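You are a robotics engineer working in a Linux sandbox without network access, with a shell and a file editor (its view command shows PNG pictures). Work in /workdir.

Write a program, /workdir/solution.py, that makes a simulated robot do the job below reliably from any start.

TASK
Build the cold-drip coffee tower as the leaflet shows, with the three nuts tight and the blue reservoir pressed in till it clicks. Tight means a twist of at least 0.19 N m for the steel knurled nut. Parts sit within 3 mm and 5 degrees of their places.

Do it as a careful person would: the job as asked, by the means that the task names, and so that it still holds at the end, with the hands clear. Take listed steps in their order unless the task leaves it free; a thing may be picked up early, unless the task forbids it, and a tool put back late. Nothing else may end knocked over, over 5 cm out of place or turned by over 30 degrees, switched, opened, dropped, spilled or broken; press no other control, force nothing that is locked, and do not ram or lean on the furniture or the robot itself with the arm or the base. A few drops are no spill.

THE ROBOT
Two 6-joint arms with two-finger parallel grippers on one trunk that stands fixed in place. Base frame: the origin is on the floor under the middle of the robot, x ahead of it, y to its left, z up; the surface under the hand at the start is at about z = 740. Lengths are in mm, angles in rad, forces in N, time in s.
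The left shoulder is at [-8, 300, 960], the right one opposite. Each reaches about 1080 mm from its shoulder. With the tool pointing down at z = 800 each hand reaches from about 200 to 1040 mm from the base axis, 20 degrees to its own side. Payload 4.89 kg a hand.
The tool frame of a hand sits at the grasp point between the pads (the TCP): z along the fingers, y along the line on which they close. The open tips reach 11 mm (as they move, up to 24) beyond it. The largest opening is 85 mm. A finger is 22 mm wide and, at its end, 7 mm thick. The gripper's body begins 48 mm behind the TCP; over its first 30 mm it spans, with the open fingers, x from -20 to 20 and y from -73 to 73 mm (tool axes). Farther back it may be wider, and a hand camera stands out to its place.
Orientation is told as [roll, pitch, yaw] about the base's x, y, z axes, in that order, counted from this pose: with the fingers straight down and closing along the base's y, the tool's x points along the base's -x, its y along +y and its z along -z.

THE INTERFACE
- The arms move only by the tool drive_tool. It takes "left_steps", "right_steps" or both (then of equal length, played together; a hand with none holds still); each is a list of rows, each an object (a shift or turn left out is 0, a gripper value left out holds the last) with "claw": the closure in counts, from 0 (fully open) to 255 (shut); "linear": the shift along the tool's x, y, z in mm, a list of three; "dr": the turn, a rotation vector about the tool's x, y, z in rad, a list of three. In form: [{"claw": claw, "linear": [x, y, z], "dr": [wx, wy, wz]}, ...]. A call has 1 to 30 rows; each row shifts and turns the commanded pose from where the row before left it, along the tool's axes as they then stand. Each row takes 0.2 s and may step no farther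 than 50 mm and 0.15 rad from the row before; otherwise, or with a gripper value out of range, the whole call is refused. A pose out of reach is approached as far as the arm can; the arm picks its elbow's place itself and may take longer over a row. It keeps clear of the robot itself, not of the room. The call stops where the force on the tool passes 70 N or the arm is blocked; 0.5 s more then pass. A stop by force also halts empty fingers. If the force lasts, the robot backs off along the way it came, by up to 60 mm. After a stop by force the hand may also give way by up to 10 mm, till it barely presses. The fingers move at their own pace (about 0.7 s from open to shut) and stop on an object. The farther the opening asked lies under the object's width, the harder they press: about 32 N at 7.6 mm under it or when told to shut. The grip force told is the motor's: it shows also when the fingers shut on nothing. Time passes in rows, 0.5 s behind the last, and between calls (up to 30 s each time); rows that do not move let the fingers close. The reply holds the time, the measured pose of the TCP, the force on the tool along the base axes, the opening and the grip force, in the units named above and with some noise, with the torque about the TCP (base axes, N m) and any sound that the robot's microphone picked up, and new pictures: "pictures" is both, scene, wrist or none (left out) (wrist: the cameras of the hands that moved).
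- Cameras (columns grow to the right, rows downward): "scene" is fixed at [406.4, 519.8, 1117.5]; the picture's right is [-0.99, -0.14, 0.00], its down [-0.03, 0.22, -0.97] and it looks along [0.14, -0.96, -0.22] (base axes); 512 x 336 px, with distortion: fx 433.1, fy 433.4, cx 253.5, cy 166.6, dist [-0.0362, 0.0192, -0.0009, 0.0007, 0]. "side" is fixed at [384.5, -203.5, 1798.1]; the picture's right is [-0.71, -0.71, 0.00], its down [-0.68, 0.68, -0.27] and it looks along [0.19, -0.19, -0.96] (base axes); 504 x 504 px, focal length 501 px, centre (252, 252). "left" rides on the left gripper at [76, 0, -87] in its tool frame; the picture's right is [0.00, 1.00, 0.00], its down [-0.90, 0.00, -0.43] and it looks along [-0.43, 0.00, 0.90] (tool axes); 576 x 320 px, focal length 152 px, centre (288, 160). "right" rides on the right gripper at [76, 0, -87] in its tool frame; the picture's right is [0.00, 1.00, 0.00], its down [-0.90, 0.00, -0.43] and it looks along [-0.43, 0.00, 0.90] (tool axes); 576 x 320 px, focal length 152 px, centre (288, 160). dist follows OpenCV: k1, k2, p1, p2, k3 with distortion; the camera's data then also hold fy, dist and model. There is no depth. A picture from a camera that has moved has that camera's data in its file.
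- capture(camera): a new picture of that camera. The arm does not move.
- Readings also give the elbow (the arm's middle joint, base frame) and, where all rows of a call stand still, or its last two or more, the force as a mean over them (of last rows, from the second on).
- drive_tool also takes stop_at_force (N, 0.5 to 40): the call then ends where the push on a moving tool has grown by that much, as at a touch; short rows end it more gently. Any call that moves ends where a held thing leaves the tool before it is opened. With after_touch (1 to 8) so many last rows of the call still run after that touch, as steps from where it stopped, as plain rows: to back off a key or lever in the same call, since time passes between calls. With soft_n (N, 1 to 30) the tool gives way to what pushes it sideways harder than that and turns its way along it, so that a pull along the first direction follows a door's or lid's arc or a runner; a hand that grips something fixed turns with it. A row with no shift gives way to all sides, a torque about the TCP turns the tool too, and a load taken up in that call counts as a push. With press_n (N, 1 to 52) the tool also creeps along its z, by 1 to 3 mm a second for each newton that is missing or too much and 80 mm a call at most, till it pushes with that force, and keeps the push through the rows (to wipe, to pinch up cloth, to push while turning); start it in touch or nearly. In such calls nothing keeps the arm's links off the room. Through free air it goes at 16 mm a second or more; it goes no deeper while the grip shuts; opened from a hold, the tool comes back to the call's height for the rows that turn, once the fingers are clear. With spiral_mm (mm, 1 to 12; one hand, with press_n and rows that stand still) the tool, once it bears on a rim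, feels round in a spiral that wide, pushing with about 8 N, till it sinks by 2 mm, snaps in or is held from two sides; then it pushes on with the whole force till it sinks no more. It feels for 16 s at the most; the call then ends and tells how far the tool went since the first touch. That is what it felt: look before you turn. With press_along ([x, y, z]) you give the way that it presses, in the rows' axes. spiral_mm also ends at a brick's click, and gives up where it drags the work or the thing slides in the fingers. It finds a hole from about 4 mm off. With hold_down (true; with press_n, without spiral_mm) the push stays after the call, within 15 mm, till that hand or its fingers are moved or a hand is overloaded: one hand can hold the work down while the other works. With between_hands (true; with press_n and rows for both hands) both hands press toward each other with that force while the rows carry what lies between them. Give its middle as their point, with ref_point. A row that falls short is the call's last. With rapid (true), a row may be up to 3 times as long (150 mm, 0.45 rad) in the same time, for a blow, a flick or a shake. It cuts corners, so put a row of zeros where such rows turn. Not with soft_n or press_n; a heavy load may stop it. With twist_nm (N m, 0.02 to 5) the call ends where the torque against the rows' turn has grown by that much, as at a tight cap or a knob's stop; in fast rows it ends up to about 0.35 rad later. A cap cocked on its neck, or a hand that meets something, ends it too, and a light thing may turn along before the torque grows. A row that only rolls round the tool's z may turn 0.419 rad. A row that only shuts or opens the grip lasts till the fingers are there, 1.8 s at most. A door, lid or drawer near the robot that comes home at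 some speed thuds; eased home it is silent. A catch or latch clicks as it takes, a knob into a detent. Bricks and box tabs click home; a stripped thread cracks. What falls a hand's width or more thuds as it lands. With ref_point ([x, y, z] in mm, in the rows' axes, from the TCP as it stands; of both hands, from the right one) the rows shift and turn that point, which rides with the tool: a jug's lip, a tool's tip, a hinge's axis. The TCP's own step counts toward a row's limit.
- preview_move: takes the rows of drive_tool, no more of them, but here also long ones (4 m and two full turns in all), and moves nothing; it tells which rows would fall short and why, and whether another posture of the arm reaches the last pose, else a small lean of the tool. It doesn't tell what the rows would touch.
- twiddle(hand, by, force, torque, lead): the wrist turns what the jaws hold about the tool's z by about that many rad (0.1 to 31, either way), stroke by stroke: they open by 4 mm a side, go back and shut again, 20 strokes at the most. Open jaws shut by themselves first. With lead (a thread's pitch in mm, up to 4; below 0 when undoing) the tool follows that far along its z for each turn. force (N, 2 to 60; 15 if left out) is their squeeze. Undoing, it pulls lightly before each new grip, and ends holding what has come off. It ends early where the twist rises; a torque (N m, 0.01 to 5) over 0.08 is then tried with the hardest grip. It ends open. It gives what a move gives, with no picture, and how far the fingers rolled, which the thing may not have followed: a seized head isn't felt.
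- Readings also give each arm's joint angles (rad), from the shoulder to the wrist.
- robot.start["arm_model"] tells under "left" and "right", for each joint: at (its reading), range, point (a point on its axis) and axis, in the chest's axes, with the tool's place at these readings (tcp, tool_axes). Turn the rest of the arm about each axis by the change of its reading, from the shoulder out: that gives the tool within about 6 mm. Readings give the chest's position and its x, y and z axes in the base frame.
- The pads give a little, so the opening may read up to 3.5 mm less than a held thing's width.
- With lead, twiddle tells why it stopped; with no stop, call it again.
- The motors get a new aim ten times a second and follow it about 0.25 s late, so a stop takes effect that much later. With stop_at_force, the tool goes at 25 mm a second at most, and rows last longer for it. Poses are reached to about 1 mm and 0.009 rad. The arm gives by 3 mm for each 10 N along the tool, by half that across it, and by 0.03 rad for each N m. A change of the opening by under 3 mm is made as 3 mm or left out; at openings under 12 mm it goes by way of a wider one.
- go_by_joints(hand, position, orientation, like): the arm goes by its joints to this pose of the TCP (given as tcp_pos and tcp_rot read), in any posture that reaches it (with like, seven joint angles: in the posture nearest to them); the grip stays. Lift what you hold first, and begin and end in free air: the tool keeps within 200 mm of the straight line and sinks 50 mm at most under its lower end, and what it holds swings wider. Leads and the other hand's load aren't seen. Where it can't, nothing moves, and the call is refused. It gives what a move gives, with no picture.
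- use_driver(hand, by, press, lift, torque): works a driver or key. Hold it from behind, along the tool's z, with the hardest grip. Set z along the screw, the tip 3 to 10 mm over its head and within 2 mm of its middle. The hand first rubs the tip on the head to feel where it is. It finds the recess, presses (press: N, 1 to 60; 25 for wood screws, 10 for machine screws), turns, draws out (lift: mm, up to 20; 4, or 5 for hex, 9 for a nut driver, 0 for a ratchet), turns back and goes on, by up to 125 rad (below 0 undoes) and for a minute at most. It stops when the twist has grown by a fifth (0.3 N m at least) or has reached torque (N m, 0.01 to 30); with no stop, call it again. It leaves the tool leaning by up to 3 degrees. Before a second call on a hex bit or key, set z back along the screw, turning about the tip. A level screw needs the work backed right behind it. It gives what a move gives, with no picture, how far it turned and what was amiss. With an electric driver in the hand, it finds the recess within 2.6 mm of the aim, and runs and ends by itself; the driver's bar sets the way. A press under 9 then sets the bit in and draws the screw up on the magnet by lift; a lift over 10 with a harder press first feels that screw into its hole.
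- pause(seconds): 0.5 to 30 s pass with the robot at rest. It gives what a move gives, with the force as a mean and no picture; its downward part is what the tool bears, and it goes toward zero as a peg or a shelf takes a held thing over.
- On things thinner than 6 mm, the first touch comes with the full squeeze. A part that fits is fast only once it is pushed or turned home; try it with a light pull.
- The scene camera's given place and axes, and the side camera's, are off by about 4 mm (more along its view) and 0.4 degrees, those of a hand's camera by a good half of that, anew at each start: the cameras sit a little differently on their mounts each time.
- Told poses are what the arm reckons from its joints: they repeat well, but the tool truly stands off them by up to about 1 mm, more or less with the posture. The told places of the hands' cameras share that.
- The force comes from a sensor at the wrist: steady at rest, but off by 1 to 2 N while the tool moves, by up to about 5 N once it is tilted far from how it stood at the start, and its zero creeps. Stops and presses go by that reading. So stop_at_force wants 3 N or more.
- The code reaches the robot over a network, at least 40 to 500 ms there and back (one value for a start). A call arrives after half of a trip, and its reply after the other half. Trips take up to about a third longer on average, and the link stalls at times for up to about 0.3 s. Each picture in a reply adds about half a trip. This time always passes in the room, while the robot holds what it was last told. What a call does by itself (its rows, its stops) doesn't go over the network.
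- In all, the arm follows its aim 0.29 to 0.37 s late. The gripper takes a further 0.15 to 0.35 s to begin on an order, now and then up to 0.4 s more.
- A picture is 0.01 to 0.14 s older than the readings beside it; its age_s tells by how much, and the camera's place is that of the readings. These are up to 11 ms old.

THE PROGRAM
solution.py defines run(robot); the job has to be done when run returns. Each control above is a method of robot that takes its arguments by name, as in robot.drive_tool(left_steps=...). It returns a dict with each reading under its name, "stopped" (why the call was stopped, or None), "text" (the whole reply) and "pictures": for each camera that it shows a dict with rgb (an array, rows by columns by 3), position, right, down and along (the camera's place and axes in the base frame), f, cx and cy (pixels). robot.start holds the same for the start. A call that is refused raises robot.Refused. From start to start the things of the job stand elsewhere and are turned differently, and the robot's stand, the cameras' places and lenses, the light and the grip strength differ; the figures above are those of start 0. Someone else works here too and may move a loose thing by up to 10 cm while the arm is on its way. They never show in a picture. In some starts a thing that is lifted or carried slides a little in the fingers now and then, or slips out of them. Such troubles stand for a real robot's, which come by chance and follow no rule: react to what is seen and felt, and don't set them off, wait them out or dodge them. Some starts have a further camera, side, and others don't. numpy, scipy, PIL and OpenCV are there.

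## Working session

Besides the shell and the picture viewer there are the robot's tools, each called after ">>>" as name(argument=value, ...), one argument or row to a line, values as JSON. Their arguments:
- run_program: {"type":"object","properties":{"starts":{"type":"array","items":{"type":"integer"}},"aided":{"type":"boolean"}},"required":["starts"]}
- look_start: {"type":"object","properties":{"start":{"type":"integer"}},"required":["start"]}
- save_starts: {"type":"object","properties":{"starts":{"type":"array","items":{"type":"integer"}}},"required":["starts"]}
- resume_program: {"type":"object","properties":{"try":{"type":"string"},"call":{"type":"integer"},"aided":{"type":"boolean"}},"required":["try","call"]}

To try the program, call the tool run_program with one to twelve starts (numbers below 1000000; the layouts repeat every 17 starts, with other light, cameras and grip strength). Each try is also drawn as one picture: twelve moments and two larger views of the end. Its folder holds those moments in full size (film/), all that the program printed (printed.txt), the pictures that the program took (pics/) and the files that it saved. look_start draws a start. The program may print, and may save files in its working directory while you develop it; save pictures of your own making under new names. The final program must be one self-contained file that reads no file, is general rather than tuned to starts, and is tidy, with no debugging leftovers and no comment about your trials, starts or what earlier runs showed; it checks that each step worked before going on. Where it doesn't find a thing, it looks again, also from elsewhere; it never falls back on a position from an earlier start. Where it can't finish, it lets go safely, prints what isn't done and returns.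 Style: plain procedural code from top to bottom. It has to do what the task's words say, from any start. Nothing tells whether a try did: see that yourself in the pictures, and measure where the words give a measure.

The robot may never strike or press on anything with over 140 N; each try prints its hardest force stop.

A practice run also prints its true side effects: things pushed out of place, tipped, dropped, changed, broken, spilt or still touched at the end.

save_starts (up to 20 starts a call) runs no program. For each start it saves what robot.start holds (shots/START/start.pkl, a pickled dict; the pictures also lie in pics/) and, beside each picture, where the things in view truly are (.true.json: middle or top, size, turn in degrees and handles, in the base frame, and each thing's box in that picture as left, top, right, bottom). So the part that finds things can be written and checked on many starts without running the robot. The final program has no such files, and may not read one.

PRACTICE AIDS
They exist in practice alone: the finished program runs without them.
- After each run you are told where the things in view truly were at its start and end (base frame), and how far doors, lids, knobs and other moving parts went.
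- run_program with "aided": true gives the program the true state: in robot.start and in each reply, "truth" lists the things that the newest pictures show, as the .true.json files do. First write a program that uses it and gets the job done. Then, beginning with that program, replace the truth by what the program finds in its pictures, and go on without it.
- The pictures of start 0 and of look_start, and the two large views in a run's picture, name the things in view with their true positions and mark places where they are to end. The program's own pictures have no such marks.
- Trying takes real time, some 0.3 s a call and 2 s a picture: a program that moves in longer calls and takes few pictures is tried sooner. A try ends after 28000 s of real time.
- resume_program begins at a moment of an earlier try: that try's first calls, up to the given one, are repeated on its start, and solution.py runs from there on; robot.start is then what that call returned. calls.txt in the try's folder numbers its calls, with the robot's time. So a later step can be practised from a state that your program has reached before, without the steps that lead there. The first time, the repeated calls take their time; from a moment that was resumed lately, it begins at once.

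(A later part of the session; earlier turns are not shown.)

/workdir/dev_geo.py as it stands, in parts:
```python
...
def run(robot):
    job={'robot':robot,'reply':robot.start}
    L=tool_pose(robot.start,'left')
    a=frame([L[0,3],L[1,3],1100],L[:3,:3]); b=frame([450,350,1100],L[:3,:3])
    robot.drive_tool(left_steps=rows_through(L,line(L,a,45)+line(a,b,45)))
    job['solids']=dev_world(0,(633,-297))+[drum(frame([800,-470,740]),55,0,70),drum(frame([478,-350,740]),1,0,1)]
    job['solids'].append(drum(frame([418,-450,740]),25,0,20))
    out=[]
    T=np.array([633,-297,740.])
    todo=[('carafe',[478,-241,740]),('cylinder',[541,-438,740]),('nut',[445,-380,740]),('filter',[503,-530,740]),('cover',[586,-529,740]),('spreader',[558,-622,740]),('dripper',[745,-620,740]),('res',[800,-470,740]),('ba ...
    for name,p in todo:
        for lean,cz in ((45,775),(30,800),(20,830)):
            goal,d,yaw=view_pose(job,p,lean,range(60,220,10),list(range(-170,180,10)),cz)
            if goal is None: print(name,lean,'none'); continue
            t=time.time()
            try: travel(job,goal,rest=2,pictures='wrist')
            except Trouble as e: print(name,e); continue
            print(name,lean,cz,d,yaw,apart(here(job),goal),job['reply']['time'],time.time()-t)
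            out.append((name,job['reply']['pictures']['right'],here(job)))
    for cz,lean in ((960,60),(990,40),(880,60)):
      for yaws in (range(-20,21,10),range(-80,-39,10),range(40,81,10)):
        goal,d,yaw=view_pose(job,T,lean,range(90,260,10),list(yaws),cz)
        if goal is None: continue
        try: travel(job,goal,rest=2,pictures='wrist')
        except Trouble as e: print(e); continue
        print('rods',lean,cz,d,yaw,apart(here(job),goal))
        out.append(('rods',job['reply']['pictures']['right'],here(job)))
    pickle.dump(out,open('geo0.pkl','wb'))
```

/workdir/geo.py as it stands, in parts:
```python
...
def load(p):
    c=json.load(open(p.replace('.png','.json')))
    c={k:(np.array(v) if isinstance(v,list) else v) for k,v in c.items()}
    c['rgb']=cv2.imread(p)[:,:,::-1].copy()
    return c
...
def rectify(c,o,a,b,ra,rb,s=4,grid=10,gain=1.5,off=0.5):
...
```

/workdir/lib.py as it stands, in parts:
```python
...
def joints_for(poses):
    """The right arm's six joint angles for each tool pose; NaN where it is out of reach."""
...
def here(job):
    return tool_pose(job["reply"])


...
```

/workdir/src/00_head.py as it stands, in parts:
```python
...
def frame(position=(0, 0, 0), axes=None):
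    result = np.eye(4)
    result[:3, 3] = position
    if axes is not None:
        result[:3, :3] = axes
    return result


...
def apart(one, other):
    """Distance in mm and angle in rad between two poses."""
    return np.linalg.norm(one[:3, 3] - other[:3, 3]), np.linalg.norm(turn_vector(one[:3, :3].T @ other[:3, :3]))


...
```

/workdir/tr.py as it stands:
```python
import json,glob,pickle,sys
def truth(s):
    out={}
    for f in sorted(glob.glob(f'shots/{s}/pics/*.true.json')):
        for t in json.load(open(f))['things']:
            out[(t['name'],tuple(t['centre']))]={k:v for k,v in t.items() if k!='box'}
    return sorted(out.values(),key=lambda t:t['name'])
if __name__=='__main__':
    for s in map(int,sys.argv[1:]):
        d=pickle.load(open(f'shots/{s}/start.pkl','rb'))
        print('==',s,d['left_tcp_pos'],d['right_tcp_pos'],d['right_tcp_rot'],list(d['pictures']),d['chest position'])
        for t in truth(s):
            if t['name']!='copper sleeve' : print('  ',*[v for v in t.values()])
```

>>> run_program(
  starts=[0],
  aided=true,
)

```text
start 0: the program ran to its end; ended at 215 s after 51 calls; force stops 4, the hardest at 84 N; side effects: none; picture: runs/008_start0/film.png
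truly, at the start (base frame, mm): coffee carafe middle [478.0, -241.0, 776.0], turned -156.0 degrees; copper sleeve middle [377.0, -506.0, 794.0], turned -100.0 degrees; copper sleeve middle [370.0, -553.0, 794.0], turned -100.0 degrees; copper sleeve middle [362.0, -599.0, 794.0], turned -100.0 degrees; three-armed plate middle [799.0, -274.0, 746.0], turned -4.0 degrees; copper sleeve middle [432.0, -516.0, 794.0], turned -100.0 degrees; copper sleeve middle [424.0, -562.0, 794.0], turned -100.0 degrees; copper sleeve middle [416.0, -608.0, 794.0], turned -100.0 degrees; three-armed plate middle [816.0, -467.0, 746.0], turned -92.0 degrees; grounds cylinder middle [541.0, -438.0, 771.0], turned -109.0 degrees; white stone filter middle [503.0, -530.0, 757.0], turned -71.0 degrees; black drip spreader middle [558.0, -622.0, 749.0], turned -128.0 degrees; brass dripper middle [745.0, -620.0, 761.0], turned 59.0 degrees; walnut reservoir cover middle [586.0, -529.0, 754.0], turned -72.0 degrees; steel knurled nut middle [460.0, -659.0, 749.0], turned 174.0 degrees; steel knurled nut middle [445.0, -380.0, 749.0], turned 60.0 degrees
truly, at the end (base frame, mm): coffee carafe middle [464.0, -152.0, 776.0], turned -157.0 degrees; copper sleeve middle [341.0, -521.0, 794.0], turned -90.0 degrees; copper sleeve middle [341.0, -568.0, 794.0], turned -89.0 degrees; copper sleeve middle [342.0, -615.0, 794.0], turned -90.0 degrees; three-armed plate middle [799.0, -274.0, 746.0], turned -4.0 degrees; copper sleeve middle [396.0, -520.0, 794.0], turned -101.0 degrees; copper sleeve middle [396.0, -567.0, 794.0], turned -92.0 degrees; copper sleeve middle [397.0, -614.0, 794.0], turned -91.0 degrees; three-armed plate middle [816.0, -467.0, 746.0], turned -92.0 degrees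; grounds cylinder middle [531.0, -569.0, 765.0], turned 15.0 degrees; white stone filter middle [544.0, -503.0, 757.0], turned -56.0 degrees; black drip spreader middle [553.0, -637.0, 749.0], turned -122.0 degrees; brass dripper middle [745.0, -620.0, 761.0], turned 59.0 degrees; walnut reservoir cover middle [610.0, -543.0, 754.0], turned -48.0 degrees; steel knurled nut middle [460.0, -659.0, 749.0], turned 174.0 degrees; steel knurled nut middle [445.0, -380.0, 749.0], turned 60.0 degrees
.float64(0.0068828269894465124)) 76.5 3.8694465160369873
res 30 800 170 -110 (np.float64(0.651322671659057), np.float64(0.005299983784659108)) 78.4 2.1057252883911133
res 20 830 160 0 (np.float64(0.7262625778479458), np.float64(0.0022953042207227463)) 85.7 6.99156928062439
base 45 775 200 -10 (np.float64(15.7759620431737), np.float64(0.0758027542415262)) 92.4 7.71384859085083
base 30 800 200 -30 (np.float64(8.931661977437676), np.float64(0.08333567693705157)) 96.0 5.014196872711182
base stopped in row 2 (right hand): the held thing left the tool; the commanded pose is now the measured one
bar stopped in row 12 (right hand): the arm was blocked (forearm on something outside); the commanded pose is now the measured one
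bar 30 800 60 -90 (np.float64(0.21391474117675144), np.float64(0.0013443814036630346)) 109.3 6.684377670288086
bar 20 830 60 -90 (np.float64(0.7565601840485049), np.float64(0.004615474378097887)) 111.0 2.481966018676758
rack stopped in row 19 (right hand): the force on the tool passed its limit at 84 N (the readings are from after the stop); the commanded pose is now the measured one
rack stopped in row 4 (right hand): the force on the tool passed its limit at 76 N (the readings are from after the stop); the commanded pose is now the measured one
rack 20 830 60 -160 (np.float64(14.281632067594883), np.float64(0.015468452355245374)) 119.7 4.556865215301514
plate 45 775 60 90 (np.float64(12.264136301050534), np.float64(0.026969039038553494)) 133.1 17.70590591430664
plate 30 800 60 -160 (np.float64(0.869497886736655), np.float64(0.004699949441032578)) 145.2 13.71914029121399
plate 20 830 60 -160 (np.float64(0.3963856754864405), np.float64(0.0020394545491643798)) 147.0 2.3088767528533936
rods 60 960 90 0 (np.float64(0.6702168662123468), np.float64(0.0034233761162836417))
rods 60 960 110 -60 (np.float64(64.02162158958349), np.float64(0.04345865887554668))
rods 60 960 110 60 (np.float64(0.5769131705085608), np.float64(0.00607906193710051))
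rods 40 990 90 0 (np.float64(0.25060855464509457), np.float64(0.0022979874387540466))
rods 40 990 120 -60 (np.float64(0.7513035330709795), np.float64(0.004298866908166794))
rods 40 990 120 60 (np.float64(0.7031008391559985), np.float64(0.006298850785173783))
rods 60 880 170 0 (np.float64(0.2514915191387753), np.float64(0.0062816070221208406))
rods 60 880 140 -40 (np.float64(0.17384594259179226), np.float64(0.007275233234830287))
rods 60 880 140 80 (np.float64(0.5778981963447853), np.float64(0.011009626555804296))
```

```bash
cd /workdir && sed 's/np.float64//g' runs/008_start0/printed.txt | cut -c1-220 | head -40; cat runs/008_start0/calls.txt | head -52 | tr '\n' ';'
```

```text
carafe 45 775 60 -110 ((12.637563226182136), (0.08181951471867886)) 8.5 5.628822565078735
carafe stopped in row 10 (right hand): the force on the tool passed its limit at 71 N (the readings are from after the stop); the commanded pose is now the measured one
carafe 20 830 60 -160 ((0.361038493272081), (0.02376904224382016)) 13.1 2.6316378116607666
cylinder 45 775 60 -80 ((1.5199607591985917), (0.00863260192101704)) 18.8 6.346369028091431
cylinder 30 800 60 -170 ((0.5503702852526928), (0.0042668721712123756)) 25.4 8.586366653442383
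cylinder 20 830 60 -160 ((0.6636279397215613), (0.004227247628117425)) 27.2 2.1907222270965576
nut 45 775 60 -110 ((0.34154522199168746), (0.004400322302508528)) 31.5 4.433578014373779
nut 30 800 60 -110 ((0.6112206222185792), (0.003882961948877907)) 33.7 2.9166102409362793
nut 20 830 60 -110 ((0.3035388641699229), (0.0057268912943122694)) 35.5 2.1812946796417236
filter 45 775 60 -170 ((0.6706919140099559), (0.004718593935933833)) 39.5 4.928656816482544
filter 30 800 60 -170 ((0.2840037584943806), (0.004525170831569861)) 41.7 3.196340560913086
filter 20 830 60 -160 ((0.5634127463711367), (0.00896136357409121)) 43.5 2.6312763690948486
cover 45 775 60 -120 ((1.7072219799017334), (0.009926984254223956)) 46.7 5.0328381061553955
cover 30 800 60 -170 ((20.973753007587305), (0.04938184920066373)) 50.3 6.372269630432129
cover stopped in row 3 (right hand): the force on the tool passed its limit at 78 N (the readings are from after the stop); the commanded pose is now the measured one
spreader 45 775 70 -90 ((4.629317360872823), (0.028019162843069833)) 56.6 6.575606107711792
spreader 30 800 60 -90 ((3.1829496329787057), (0.004818163211737381)) 58.6 3.3258185386657715
spreader 20 830 80 -80 ((0.7843580868608779), (0.006905066896393329)) 60.4 2.181903839111328
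dripper 45 775 60 -90 ((0.7998727406972689), (0.0027858187464437395)) 64.9 3.8270578384399414
dripper 30 800 80 -70 ((0.7610623159751094), (0.0028831580153346084)) 68.1 3.663285970687866
dripper 20 830 140 -130 ((0.5716342218527034), (0.0035109146404965585)) 72.4 4.347017526626587
res 45 775 180 -110 ((0.4059341778471053), (0.0068828269894465124)) 76.5 3.8694465160369873
res 30 800 170 -110 ((0.651322671659057), (0.005299983784659108)) 78.4 2.1057252883911133
res 20 830 160 0 ((0.7262625778479458), (0.0022953042207227463)) 85.7 6.99156928062439
base 45 775 200 -10 ((15.7759620431737), (0.0758027542415262)) 92.4 7.71384859085083
base 30 800 200 -30 ((8.931661977437676), (0.08333567693705157)) 96.0 5.014196872711182
base stopped in row 2 (right hand): the held thing left the tool; the commanded pose is now the measured one
bar stopped in row 12 (right hand): the arm was blocked (forearm on something outside); the commanded pose is now the measured one
bar 30 800 60 -90 ((0.21391474117675144), (0.0013443814036630346)) 109.3 6.684377670288086
bar 20 830 60 -90 ((0.7565601840485049), (0.004615474378097887)) 111.0 2.481966018676758
rack stopped in row 19 (right hand): the force on the tool passed its limit at 84 N (the readings are from after the stop); the commanded pose is now the measured one
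rack stopped in row 4 (right hand): the force on the tool passed its limit at 76 N (the readings are from after the stop); the commanded pose is now the measured one
rack 20 830 60 -160 ((14.281632067594883), (0.015468452355245374)) 119.7 4.556865215301514
plate 45 775 60 90 ((12.264136301050534), (0.026969039038553494)) 133.1 17.70590591430664
plate 30 800 60 -160 ((0.869497886736655), (0.004699949441032578)) 145.2 13.71914029121399
plate 20 830 60 -160 ((0.3963856754864405), (0.0020394545491643798)) 147.0 2.3088767528533936
rods 60 960 90 0 ((0.6702168662123468), (0.0034233761162836417))
rods 60 960 110 -60 ((64.02162158958349), (0.04345865887554668))
rods 60 960 110 60 ((0.5769131705085608), (0.00607906193710051))
rods 40 990 90 0 ((0.25060855464509457), (0.0022979874387540466))
1 3.0 s drive_tool;2 8.5 s drive_tool;3 11.3 s drive_tool;4 13.1 s drive_tool;5 18.8 s drive_tool;6 25.4 s drive_tool;7 27.2 s drive_tool;8 31.5 s drive_tool;9 33.7 s drive_tool;10 35.5 s drive_tool;11 39.5 s drive_tool;12 41.7 s drive_tool;13 43.5 s drive_tool;14 46.7 s drive_tool;15 50.3 s drive_tool;16 51.7 s drive_tool;17 56.6 s drive_tool;18 58.6 s drive_tool;19 60.4 s drive_tool;20 64.9 s drive_tool;21 68.1 s drive_tool;22 72.4 s drive_tool;23 76.5 s drive_tool;24 78.4 s drive_tool;25 85.7 s drive_tool;26 92.4 s drive_tool;27 96.0 s drive_tool;28 97.4 s drive_tool;29 104.0 s drive_tool;30 109.3 s drive_tool;31 111.0 s drive_tool;32 116.0 s drive_tool;33 117.9 s drive_tool;34 119.7 s drive_tool;35 127.6 s drive_tool;36 133.1 s drive_tool;37 140.9 s drive_tool;38 145.2 s drive_tool;39 147.0 s drive_tool;40 154.5 s drive_tool;41 155.6 s drive_tool;42 159.5 s drive_tool;43 166.7 s drive_tool;44 167.8 s drive_tool;45 172.7 s drive_tool;46 177.2 s drive_tool;47 184.2 s drive_tool;48 190.1 s drive_tool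;49 195.6 s drive_tool;50 213.2 s drive_tool;51 215.2 s drive_tool;
```

View /workdir/runs/008_start0/film.png

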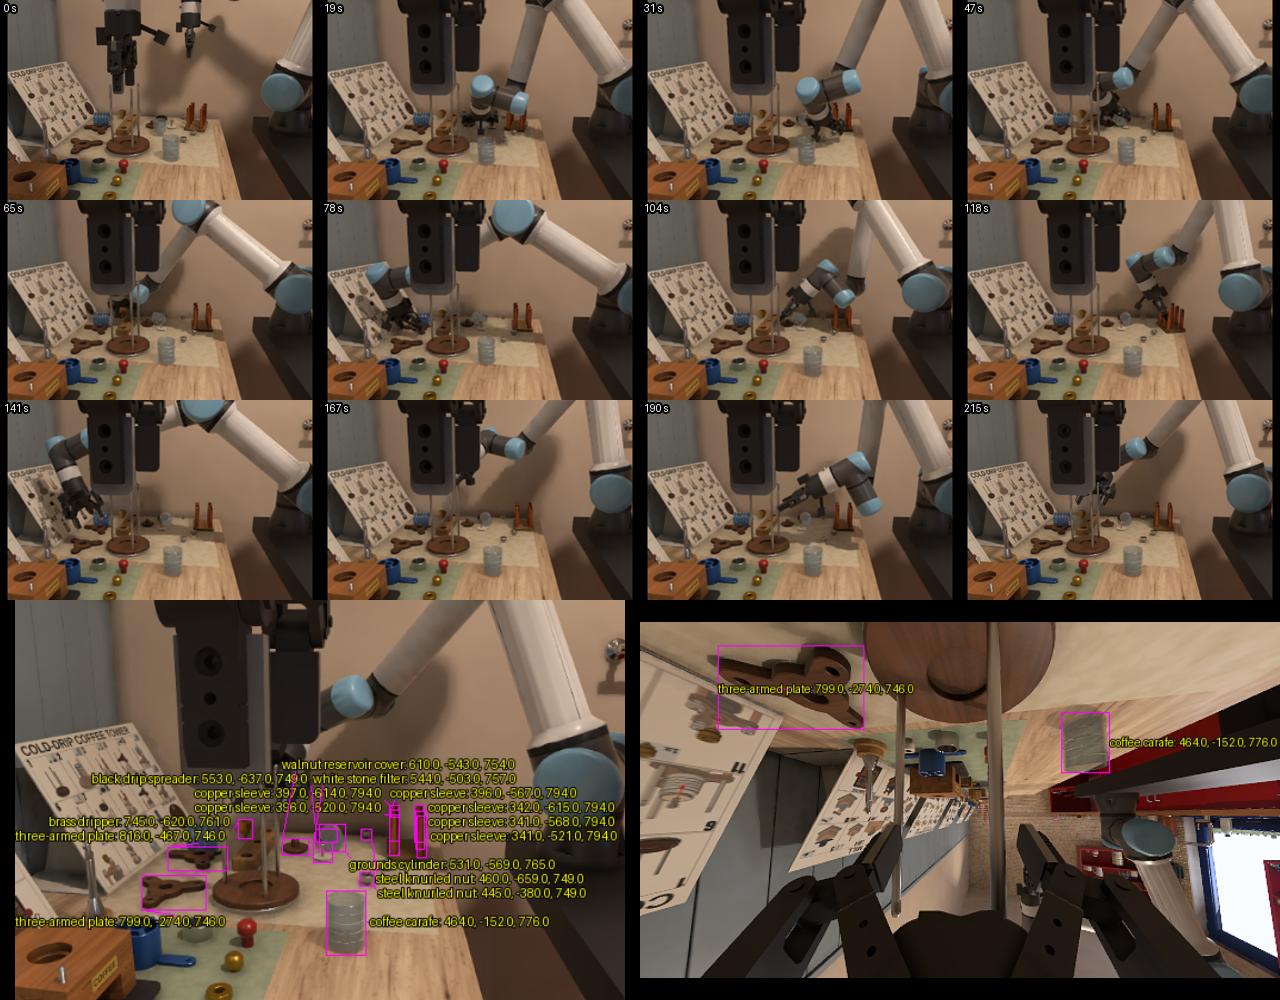

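```bash
cd /workdir && sed -i "s#f'shots/#f'/workdir/shots/#" tr.py && python3 - <<'EOF'
s=open('dev_geo.py').read()
s=s.replace("b=frame([450,350,1100],L[:3,:3])","b=frame([450,250,1300],L[:3,:3])")
s=s.replace("print(name,lean,cz,d,yaw,apart(here(job),goal),job['reply']['time'],time.time()-t)","print(name,lean,cz,d,yaw,np.round(apart(here(job),goal),3),job['reply']['time'],job['reply']['right_force'])")
s=s.replace("print('rods',lean,cz,d,yaw,apart(here(job),goal))","print('rods',lean,cz,d,yaw,np.round(apart(here(job),goal),3),job['reply']['time'],job['reply']['right_force'],job['reply']['right_joint angles'],joints_for(goal).round(2))\n        if apart(here(job),goal)[0]>3: print(job['reply']['text'])")
open('dev_geo.py','w').write(s)
EOF
./mk dev_geo.py
```

```text
(no output)
```

>>> run_program(
  starts=[0],
  aided=true,
)

```text
start 0: the program ran to its end; ended at 219 s after 44 calls; force stops 0; side effects: none; picture: runs/009_start0/film.png
truly, at the start (base frame, mm): coffee carafe middle [478.0, -241.0, 776.0], turned -156.0 degrees; copper sleeve middle [377.0, -506.0, 794.0], turned -100.0 degrees; copper sleeve middle [370.0, -553.0, 794.0], turned -100.0 degrees; copper sleeve middle [362.0, -599.0, 794.0], turned -100.0 degrees; three-armed plate middle [799.0, -274.0, 746.0], turned -4.0 degrees; copper sleeve middle [432.0, -516.0, 794.0], turned -100.0 degrees; copper sleeve middle [424.0, -562.0, 794.0], turned -100.0 degrees; copper sleeve middle [416.0, -608.0, 794.0], turned -100.0 degrees; three-armed plate middle [816.0, -467.0, 746.0], turned -92.0 degrees; grounds cylinder middle [541.0, -438.0, 771.0], turned -109.0 degrees; white stone filter middle [503.0, -530.0, 757.0], turned -71.0 degrees; black drip spreader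 middle [558.0, -622.0, 749.0], turned -128.0 degrees; brass dripper middle [745.0, -620.0, 761.0], turned 59.0 degrees; walnut reservoir cover middle [586.0, -529.0, 754.0], turned -72.0 degrees; steel knurled nut middle [460.0, -659.0, 749.0], turned 174.0 degrees; steel knurled nut middle [445.0, -380.0, 749.0], turned 60.0 degrees
truly, at the end (base frame, mm): coffee carafe middle [478.0, -241.0, 776.0], turned -156.0 degrees; copper sleeve middle [377.0, -506.0, 794.0], turned -100.0 degrees; copper sleeve middle [370.0, -553.0, 794.0], turned -100.0 degrees; copper sleeve middle [362.0, -599.0, 794.0], turned -100.0 degrees; three-armed plate middle [799.0, -274.0, 746.0], turned -4.0 degrees; copper sleeve middle [432.0, -516.0, 794.0], turned -100.0 degrees; copper sleeve middle [424.0, -562.0, 794.0], turned -100.0 degrees; copper sleeve middle [416.0, -608.0, 794.0], turned -100.0 degrees; three-armed plate middle [816.0, -467.0, 746.0], turned -92.0 degrees; grounds cylinder middle [614.0, -453.0, 768.0], turned 158.0 degrees; white stone filter middle [503.0, -530.0, 757.0], turned -71.0 degrees; black drip spreader middle [558.0, -622.0, 749.0], turned -128.0 degrees; brass dripper middle [745.0, -620.0, 761.0], turned 59.0 degrees; walnut reservoir cover middle [586.0, -531.0, 754.0], turned -74.0 degrees; steel knurled nut middle [460.0, -659.0, 749.0], turned 174.0 degrees; steel knurled nut middle [445.0, -380.0, 749.0], turned 60.0 degrees
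.9, 1.1]
bar 20 830 60 -90 [0.819 0.004] 131.9 [0.1, 0.5, 0.3]
rack 45 775 210 -100 [1.259 0.002] 137.8 [0.6, 1.8, 1.3]
rack 30 800 200 -170 [0.582 0.004] 143.1 [0.8, 0.3, 0.7]
rack 20 830 190 -170 [0.83  0.007] 145.1 [0.6, 0.2, 0.2]
plate 45 none
plate 30 none
plate 20 830 60 -160 [1.636 0.006] 150.1 [0.6, 0.3, 0.8]
rods 60 960 90 0 [0.733 0.002] 158.8 [-0.5, 0.0, -0.5] [-0.026, 0.346, 0.0, 2.292, 3.681, 1.55, -0.012] [[-0.03  0.35  2.29  3.69  1.55 -0.01]]
rods 60 960 110 -60 [6.3292e+01 4.7000e-02] 162.8 [-0.5, 1.2, 0.6] [0.314, 0.293, 0.0, 1.897, 2.552, 2.538, 1.141] [[0.33 0.41 1.95 2.68 2.59 1.19]]
time: 162.8
left_tcp_pos: [450.3, 249.6, 1299.9]
left_tcp_rot: [0.0, 0.0, 0.002]
left_force: [0.0, 0.7, -0.2]
left_moment: [-0.1, -0.03, 0.01]
left_finger_gap: 85.2
left_grip_force: 0.0
left_joint angles: [0.093, -0.126, 0.0, 1.276, 1.15, 1.571, 0.093]
left_elbow: [6.1, 418.0, 1381.8]
right_tcp_pos: [635.6, -302.0, 1045.3]
right_tcp_rot: [0.0, -1.01, -1.018]
right_force: [-0.5, 1.2, 0.6]
right_moment: [-0.08, -0.04, -0.06]
right_finger_gap: 85.2
right_grip_force: 0.1
right_joint angles: [0.314, 0.293, 0.0, 1.897, 2.552, 2.538, 1.141]
right_elbow: [175.0, -375.1, 1367.0]
right hand out of reach, approached as far as the arm can: row 14 (row 14: the arm would meet the robot's body; short by 7.0 mm and 0.052 rad)
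right joints allow a turn about the tool's z of: [1.92, -4.189]
chest position: [-0.0, 0.0, 959.9]
chest axes: [[1.0, 0.0, 0.0], [0.0, 1.0, 0.0], [0.0, 0.0, 1.0]]
rods 60 960 110 60 [0.633 0.008] 171.1 [0.4, -1.7, -0.9] [-0.405, 0.22, 0.0, 2.182, 2.597, 0.543, -1.346] [[-0.41  0.22  2.19  2.61  0.54 -1.34]]
rods 40 990 90 0 [0.455 0.004] 176.1 [0.2, -0.8, -0.1] [-0.024, 0.213, 0.0, 2.164, 3.077, 1.557, -0.016] [[-0.03  0.21  2.16  3.07  1.55 -0.02]]
rods 40 990 120 -60 [0.791 0.005] 180.6 [-0.2, 0.7, 0.7] [0.246, 0.302, 0.0, 1.899, 2.431, 2.234, 1.213] [[0.25 0.3  1.9  2.42 2.24 1.22]]
rods 40 990 120 60 [0.586 0.008] 187.6 [0.6, -0.8, -0.8] [-0.305, 0.155, 0.0, 2.073, 2.409, 0.899, -1.286] [[-0.31  0.15  2.07  2.41  0.89 -1.29]]
rods 60 880 170 0 [0.809 0.008] 193.5 [-0.5, 0.1, -0.6] [-0.04, 0.539, 0.0, 2.519, 4.11, 1.531, -0.019] [[-0.04  0.53  2.52  4.09  1.54 -0.02]]
rods 60 880 140 -40 [0.875 0.002] 198.9 [-0.5, 1.5, 0.0] [0.33, 0.574, 0.0, 2.164, 3.466, 2.407, 0.693] [[0.33 0.57 2.16 3.47 2.4  0.69]]
rods 60 880 140 80 [1.046 0.005] 219.2 [0.8, -1.9, -0.9] [-0.452, 0.403, 0.0, 1.979, 1.946, 0.588, -2.08] [[-0.45  0.4   1.98  1.94  0.59 -2.09]]
```

```bash
cd /workdir && cut -c1-160 runs/009_start0/printed.txt | head -28; python3 -c "
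import pickle,cv2,numpy as np
o=pickle.load(open('runs/009_start0/geo0.pkl','rb'))
ims=[]
for i,(n,c,p) in enumerate(o):
    im=cv2.convertScaleAbs(np.ascontiguousarray(c['rgb'][::-1,::-1,::-1][80:,108:468]),alpha=1.3);cv2.putText(im,f'{i} {n}',(5,15),0,.5,(0,255,0),1);ims.append(im)
while len(ims)%5: ims.append(ims[0]*0)
cv2.imwrite('v/a.png',np.vstack([np.hstack(ims[i:i+5]) for i in range(0,25,5)]))
cv2.imwrite('v/b.png',np.vstack([np.hstack(ims[i:i+5]) for i in range(25,len(ims),5)]))
print(o[0][1].keys())
"
```

```text
carafe 45 775 120 -10 [0.281 0.002] 7.5 [-0.3, -0.3, 0.0]
carafe 30 800 130 -120 [0.499 0.002] 14.8 [0.5, 0.9, 1.6]
carafe 20 830 60 -150 [0.679 0.003] 18.5 [0.4, 0.5, 1.0]
cylinder 45 775 120 -60 [0.69  0.006] 25.0 [-0.3, 0.7, 1.2]
cylinder 30 800 120 140 [0.493 0.004] 36.0 [0.7, -0.5, 0.3]
cylinder 20 830 60 30 [0.678 0.004] 42.4 [-0.3, -0.6, -0.1]
nut 45 775 60 -30 [0.302 0.003] 47.9 [-0.3, 0.5, 0.4]
nut 30 800 60 -30 [0.919 0.002] 50.1 [-0.1, 0.1, 0.0]
nut 20 830 60 -10 [0.507 0.002] 52.3 [0.1, -0.7, -0.5]
filter 45 none
filter 30 800 90 -170 [0.549 0.006] 61.7 [0.2, 0.3, 1.0]
filter 20 830 80 -170 [0.42  0.003] 63.6 [0.4, 0.4, 0.6]
cover 45 none
cover 30 800 60 -100 [1.336 0.003] 68.5 [0.1, 1.0, 0.8]
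cover 20 830 60 0 [0.694 0.002] 73.9 [0.1, -0.6, -0.3]
spreader 45 775 80 -140 [0.778 0.004] 81.3 [0.4, 1.4, 1.1]
spreader 30 800 60 -90 [0.619 0.002] 85.6 [0.3, 1.0, 1.1]
spreader 20 830 80 -80 [0.598 0.006] 87.4 [-0.1, 0.1, 0.1]
dripper 45 775 60 -90 [0.978 0.004] 91.9 [-0.1, 1.7, 1.1]
dripper 30 800 80 -70 [0.715 0.004] 95.1 [-0.1, 1.1, 0.5]
dripper 20 830 140 -130 [0.773 0.005] 99.5 [0.2, 0.4, 1.2]
res 45 none
res 30 800 170 0 [0.702 0.004] 106.8 [0.0, -0.2, -0.3]
res 20 830 160 0 [0.424 0.004] 109.4 [0.2, -0.4, 0.2]
base 45 none
base 30 800 200 100 [0.928 0.005] 115.9 [0.5, -1.3, 0.2]
base 20 830 190 30 [0.904 0.005] 122.0 [0.7, -1.1, 0.2]
bar 45 none
dict_keys(['position', 'right', 'down', 'along', 'f', 'cx', 'cy', 'age_s', 'rgb'])
```

View /workdir/v/a.png

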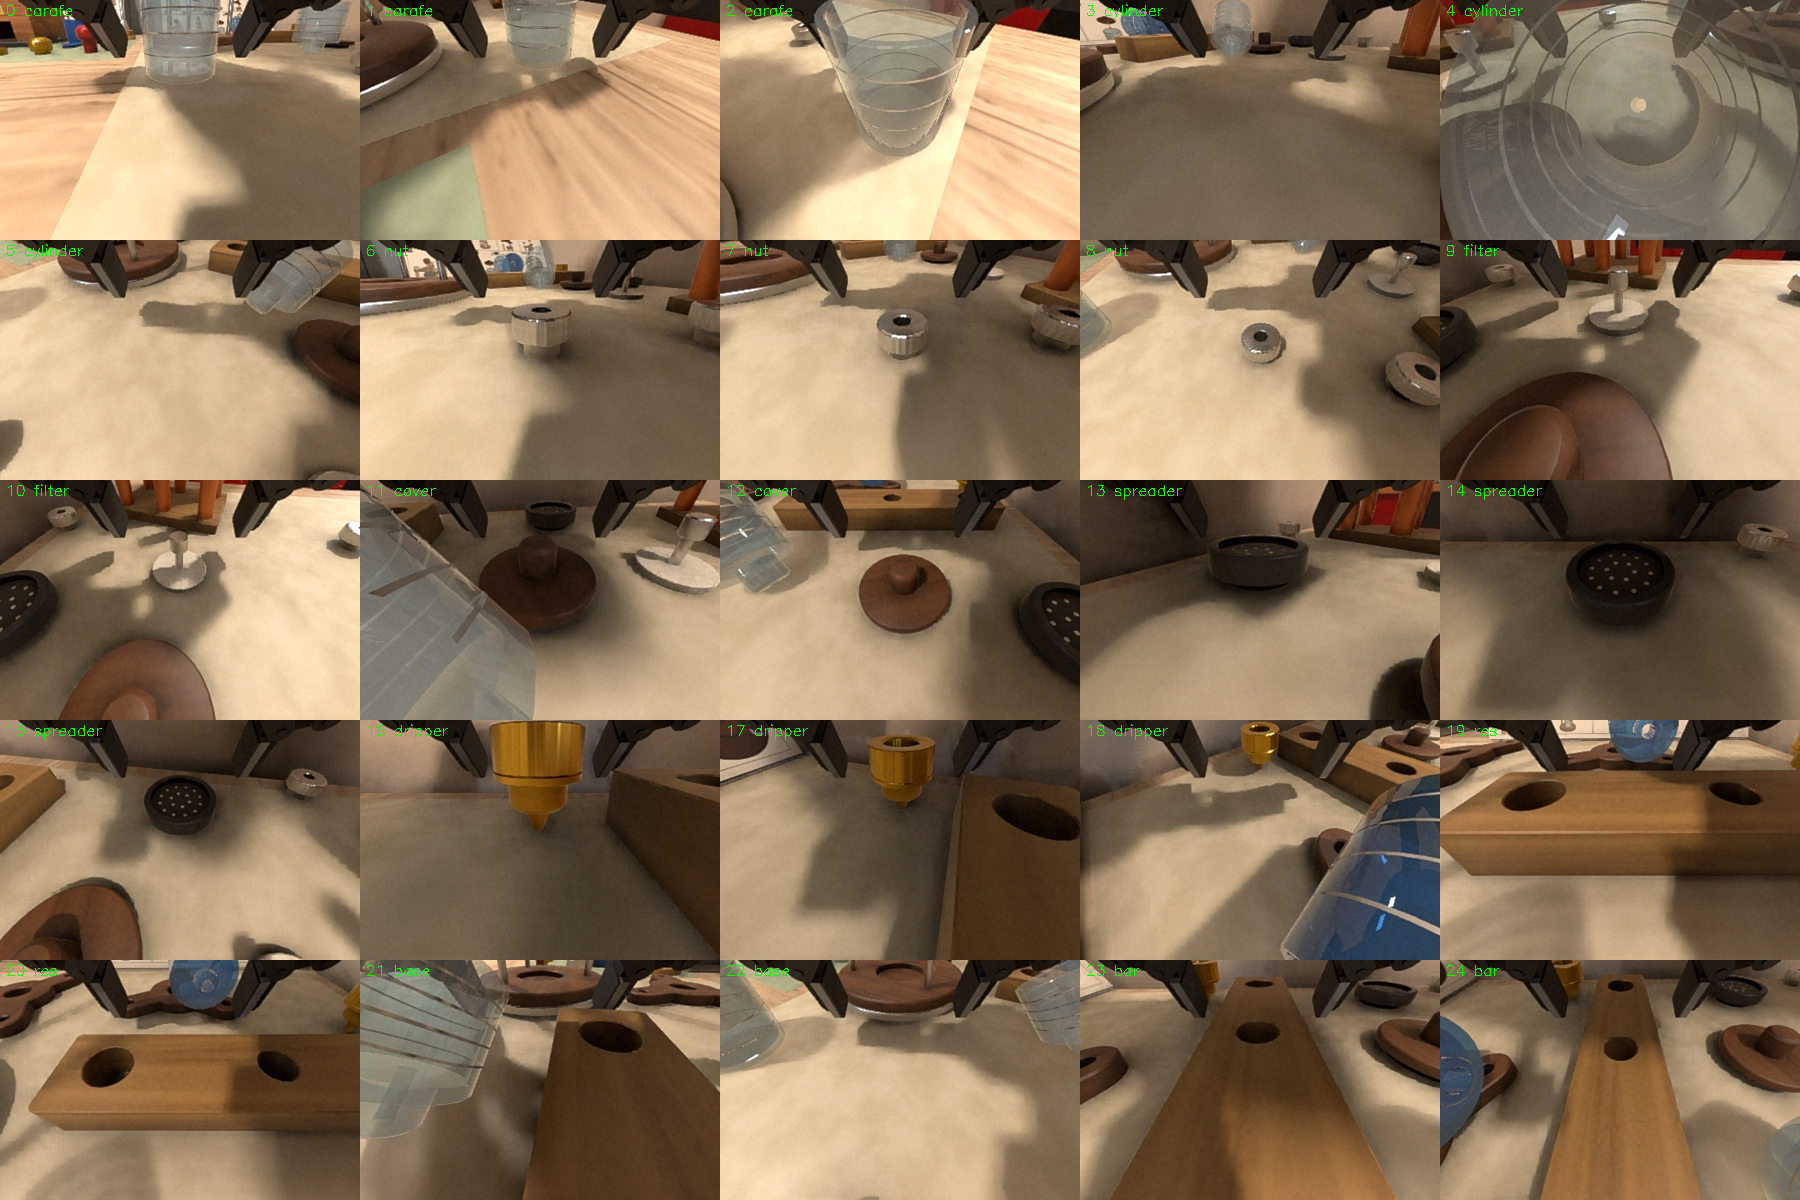

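```bash
cd /workdir && ls runs/009_start0/film runs/008_start0/film; ls runs/009_start0/pics | tr '\n' ' '; python3 -c "
import json,glob
for f in sorted(glob.glob('runs/009_start0/pics/*.true.json'))[:12]:
    d=json.load(open(f)); print(f,[t for t in d['things'] if 'cyl' in t['name']])
"
```

```text
runs/008_start0/film:
00_0s.png
01_19s.png
02_31s.png
03_47s.png
04_65s.png
05_78s.png
06_104s.png
07_118s.png
08_141s.png
09_167s.png
10_190s.png
11_215s.png

runs/009_start0/film:
00_0s.png
01_15s.png
02_33s.png
03_48s.png
04_69s.png
05_81s.png
06_107s.png
07_130s.png
08_145s.png
09_170s.png
10_194s.png
11_219s.png
000_left.json 000_left.png 000_right.json 000_right.png 000_scene.json 000_scene.png 000_side.json 000_side.png 002_right.json 002_right.png 004_right.json 004_right.png 006_right.json 006_right.png 007_right.json 007_right.png 011_right.json 011_right.png 012_right.json 012_right.png 014_right.json 014_right.png 016_right.json 016_right.png 017_right.json 017_right.png 020_right.json 020_right.png 021_right.json 021_right.png 022_right.json 022_right.png 024_right.json 024_right.png 026_right.json 026_right.png 028_right.json 028_right.png 029_right.json 029_right.png 031_right.json 031_right.png 032_right.json 032_right.png 034_right.json 034_right.png 035_right.json 035_right.png 037_right.json 037_right.png 038_right.json 038_right.png 040_right.json 040_right.png 041_right.json 041_right.png 043_right.json 043_right.png 044_right.json 044_right.png 046_right.json 046_right.png 047_right.json 047_right.png 049_right.json 049_right.png 052_right.json 052_right.png 053_right.json 053_right.png 056_right.json 056_right.png 057_right.json 057_right.png 058_right.json 058_right.png 060_right.json 060_right.png 061_right.json 061_right.png 063_right.json 063_right.png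 066_right.json 066_right.png 
```

```bash
cd /workdir && python3 -c "
import cv2,numpy as np
a=[cv2.imread('runs/009_start0/film/'+f) for f in ('01_15s.png','02_33s.png','03_48s.png')]
print(a[0].shape)
a=[cv2.resize(i[i.shape[0]//3:,i.shape[1]//4:i.shape[1]*3//4],None,fx=2.2,fy=2.2,interpolation=cv2.INTER_CUBIC) for i in a]
cv2.imwrite('v/a.png',cv2.convertScaleAbs(np.hstack(a),alpha=1.4))"
```

```text
(400, 640, 3)
```

View /workdir/v/a.png

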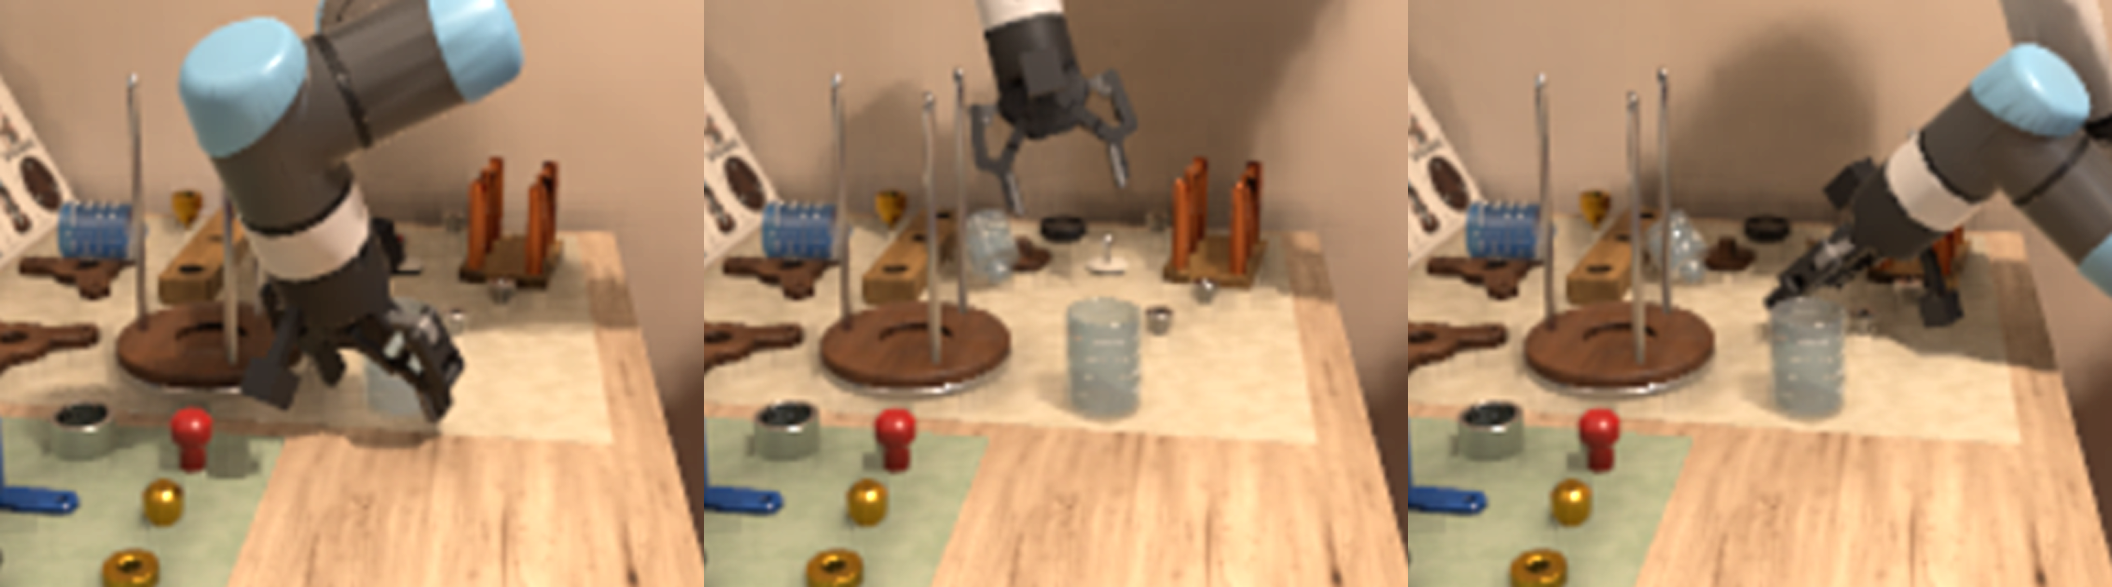

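View /workdir/v/b.png

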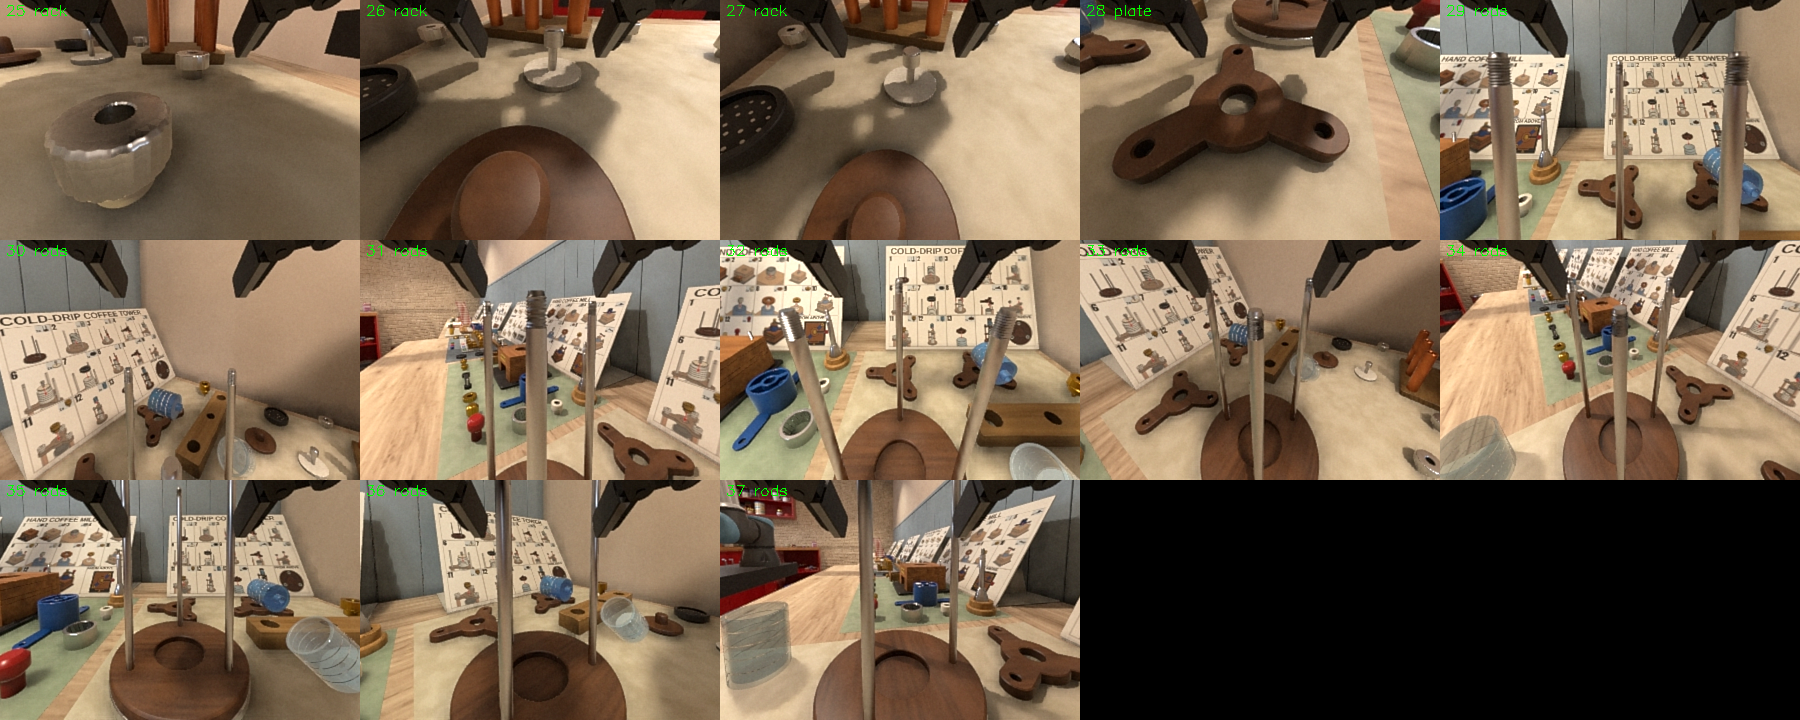

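```bash
cd /workdir && cat > cal.py <<'EOF'
import pickle,numpy as np
from scipy.spatial.transform import Rotation as Rot
E,DJ=pickle.load(open('/workdir/fing.pkl','rb'))
M=np.array([[0,-0.9029,-0.4298],[1,0,0],[0,-0.4298,0.9029]])
def fix(c,s):
    d=DJ[s];A=np.stack([c['right'],c['down'],c['along']],1);R=A@M.T
    B=A@Rot.from_rotvec(d[3:6]/1000).as_matrix()
    c=dict(c);c.update(position=np.array(c['position'])+R@d[:3],right=B[:,0],down=B[:,1],along=B[:,2]);return c
EOF
python3 - <<'EOF'
import pickle,cv2,numpy as np,geo,cal
o=pickle.load(open('runs/009_start0/geo0.pkl','rb'))
def side(i,xy,ra=(-40,40),rb=(-75,10),s=6):
    c=cal.fix(o[i][1],0);p=np.r_[xy,740.];h=p-c['position'];h[2]=0;h/=np.linalg.norm(h)
    return geo.rectify(c,p,np.cross(h,[0,0,1]),[0,0,-1],ra,rb,s=s,grid=5,gain=1.6)
a=[side(0,(478,-241)),side(3,(541,-438)),side(16,(745,-620)),side(6,(445,-380))]
b=[side(13,(558,-622)),side(9,(503,-530)),side(11,(586,-529)),side(17,(745,-620))]
cv2.imwrite('v/a.png',np.vstack([np.hstack(a),np.hstack(b)]))
EOF
```

```text
(no output)
```

View /workdir/v/a.png

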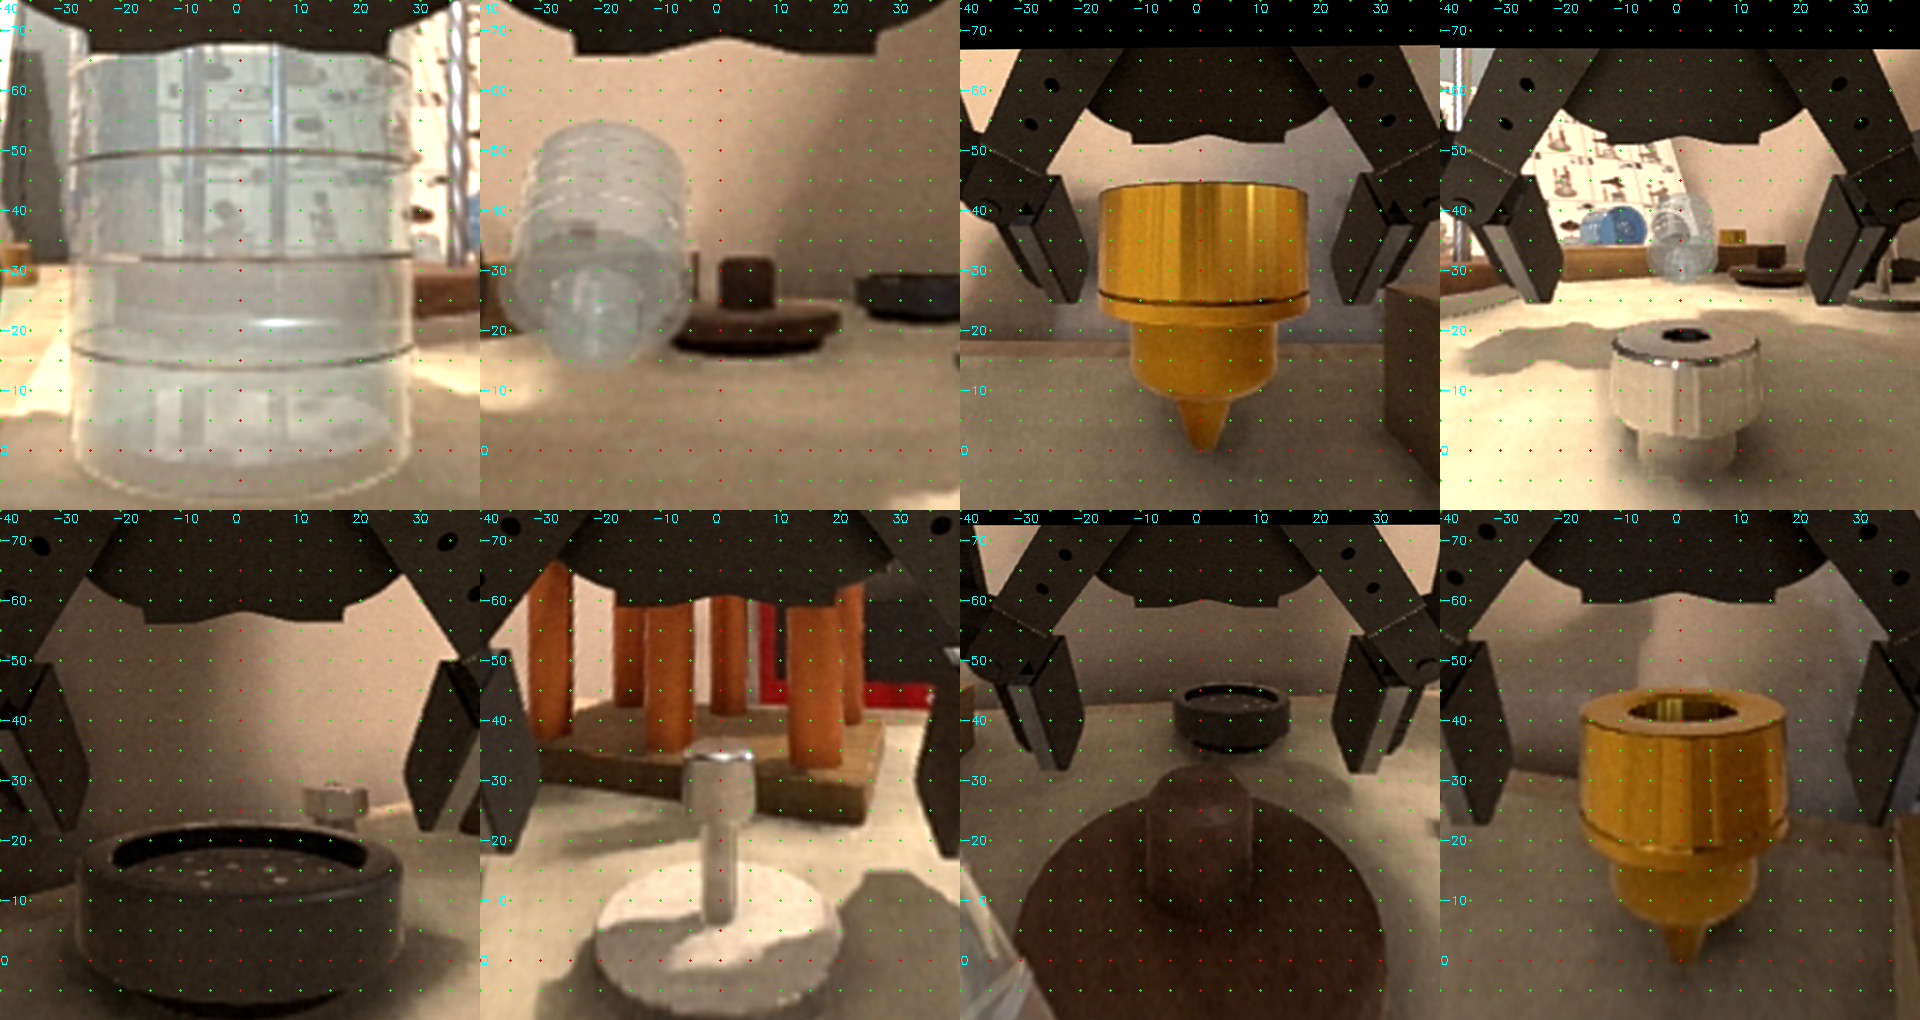

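```bash
cd /workdir && python3 - <<'EOF'
import pickle,cv2,numpy as np,geo,cal
o=pickle.load(open('runs/009_start0/geo0.pkl','rb'))
def top(i,p,r=85,s=5.5,gain=2.2):
    c=cal.fix(o[i][1],0)
    return geo.rectify(c,p,[0,-1,0],[-1,0,0],(-r,r),(-r,r),s=s,grid=5,gain=gain)
cv2.imwrite('v/a.png',np.hstack([top(28,(799,-274,752)),top(37,(633,-297,762))]))
def side(i,xy,z,ra=(-70,70),rb=(-40,20),s=12):
    c=cal.fix(o[i][1],0);p=np.r_[xy,z];h=p-c['position'];h[2]=0;h/=np.linalg.norm(h)
    return geo.rectify(c,p,[0,-1,0],[0,0,-1],ra,rb,s=s,grid=5,gain=1.3)
cv2.imwrite('v/b.png',side(29,(633-27.5,-297),950.))
EOF
```

```text
(no output)
```

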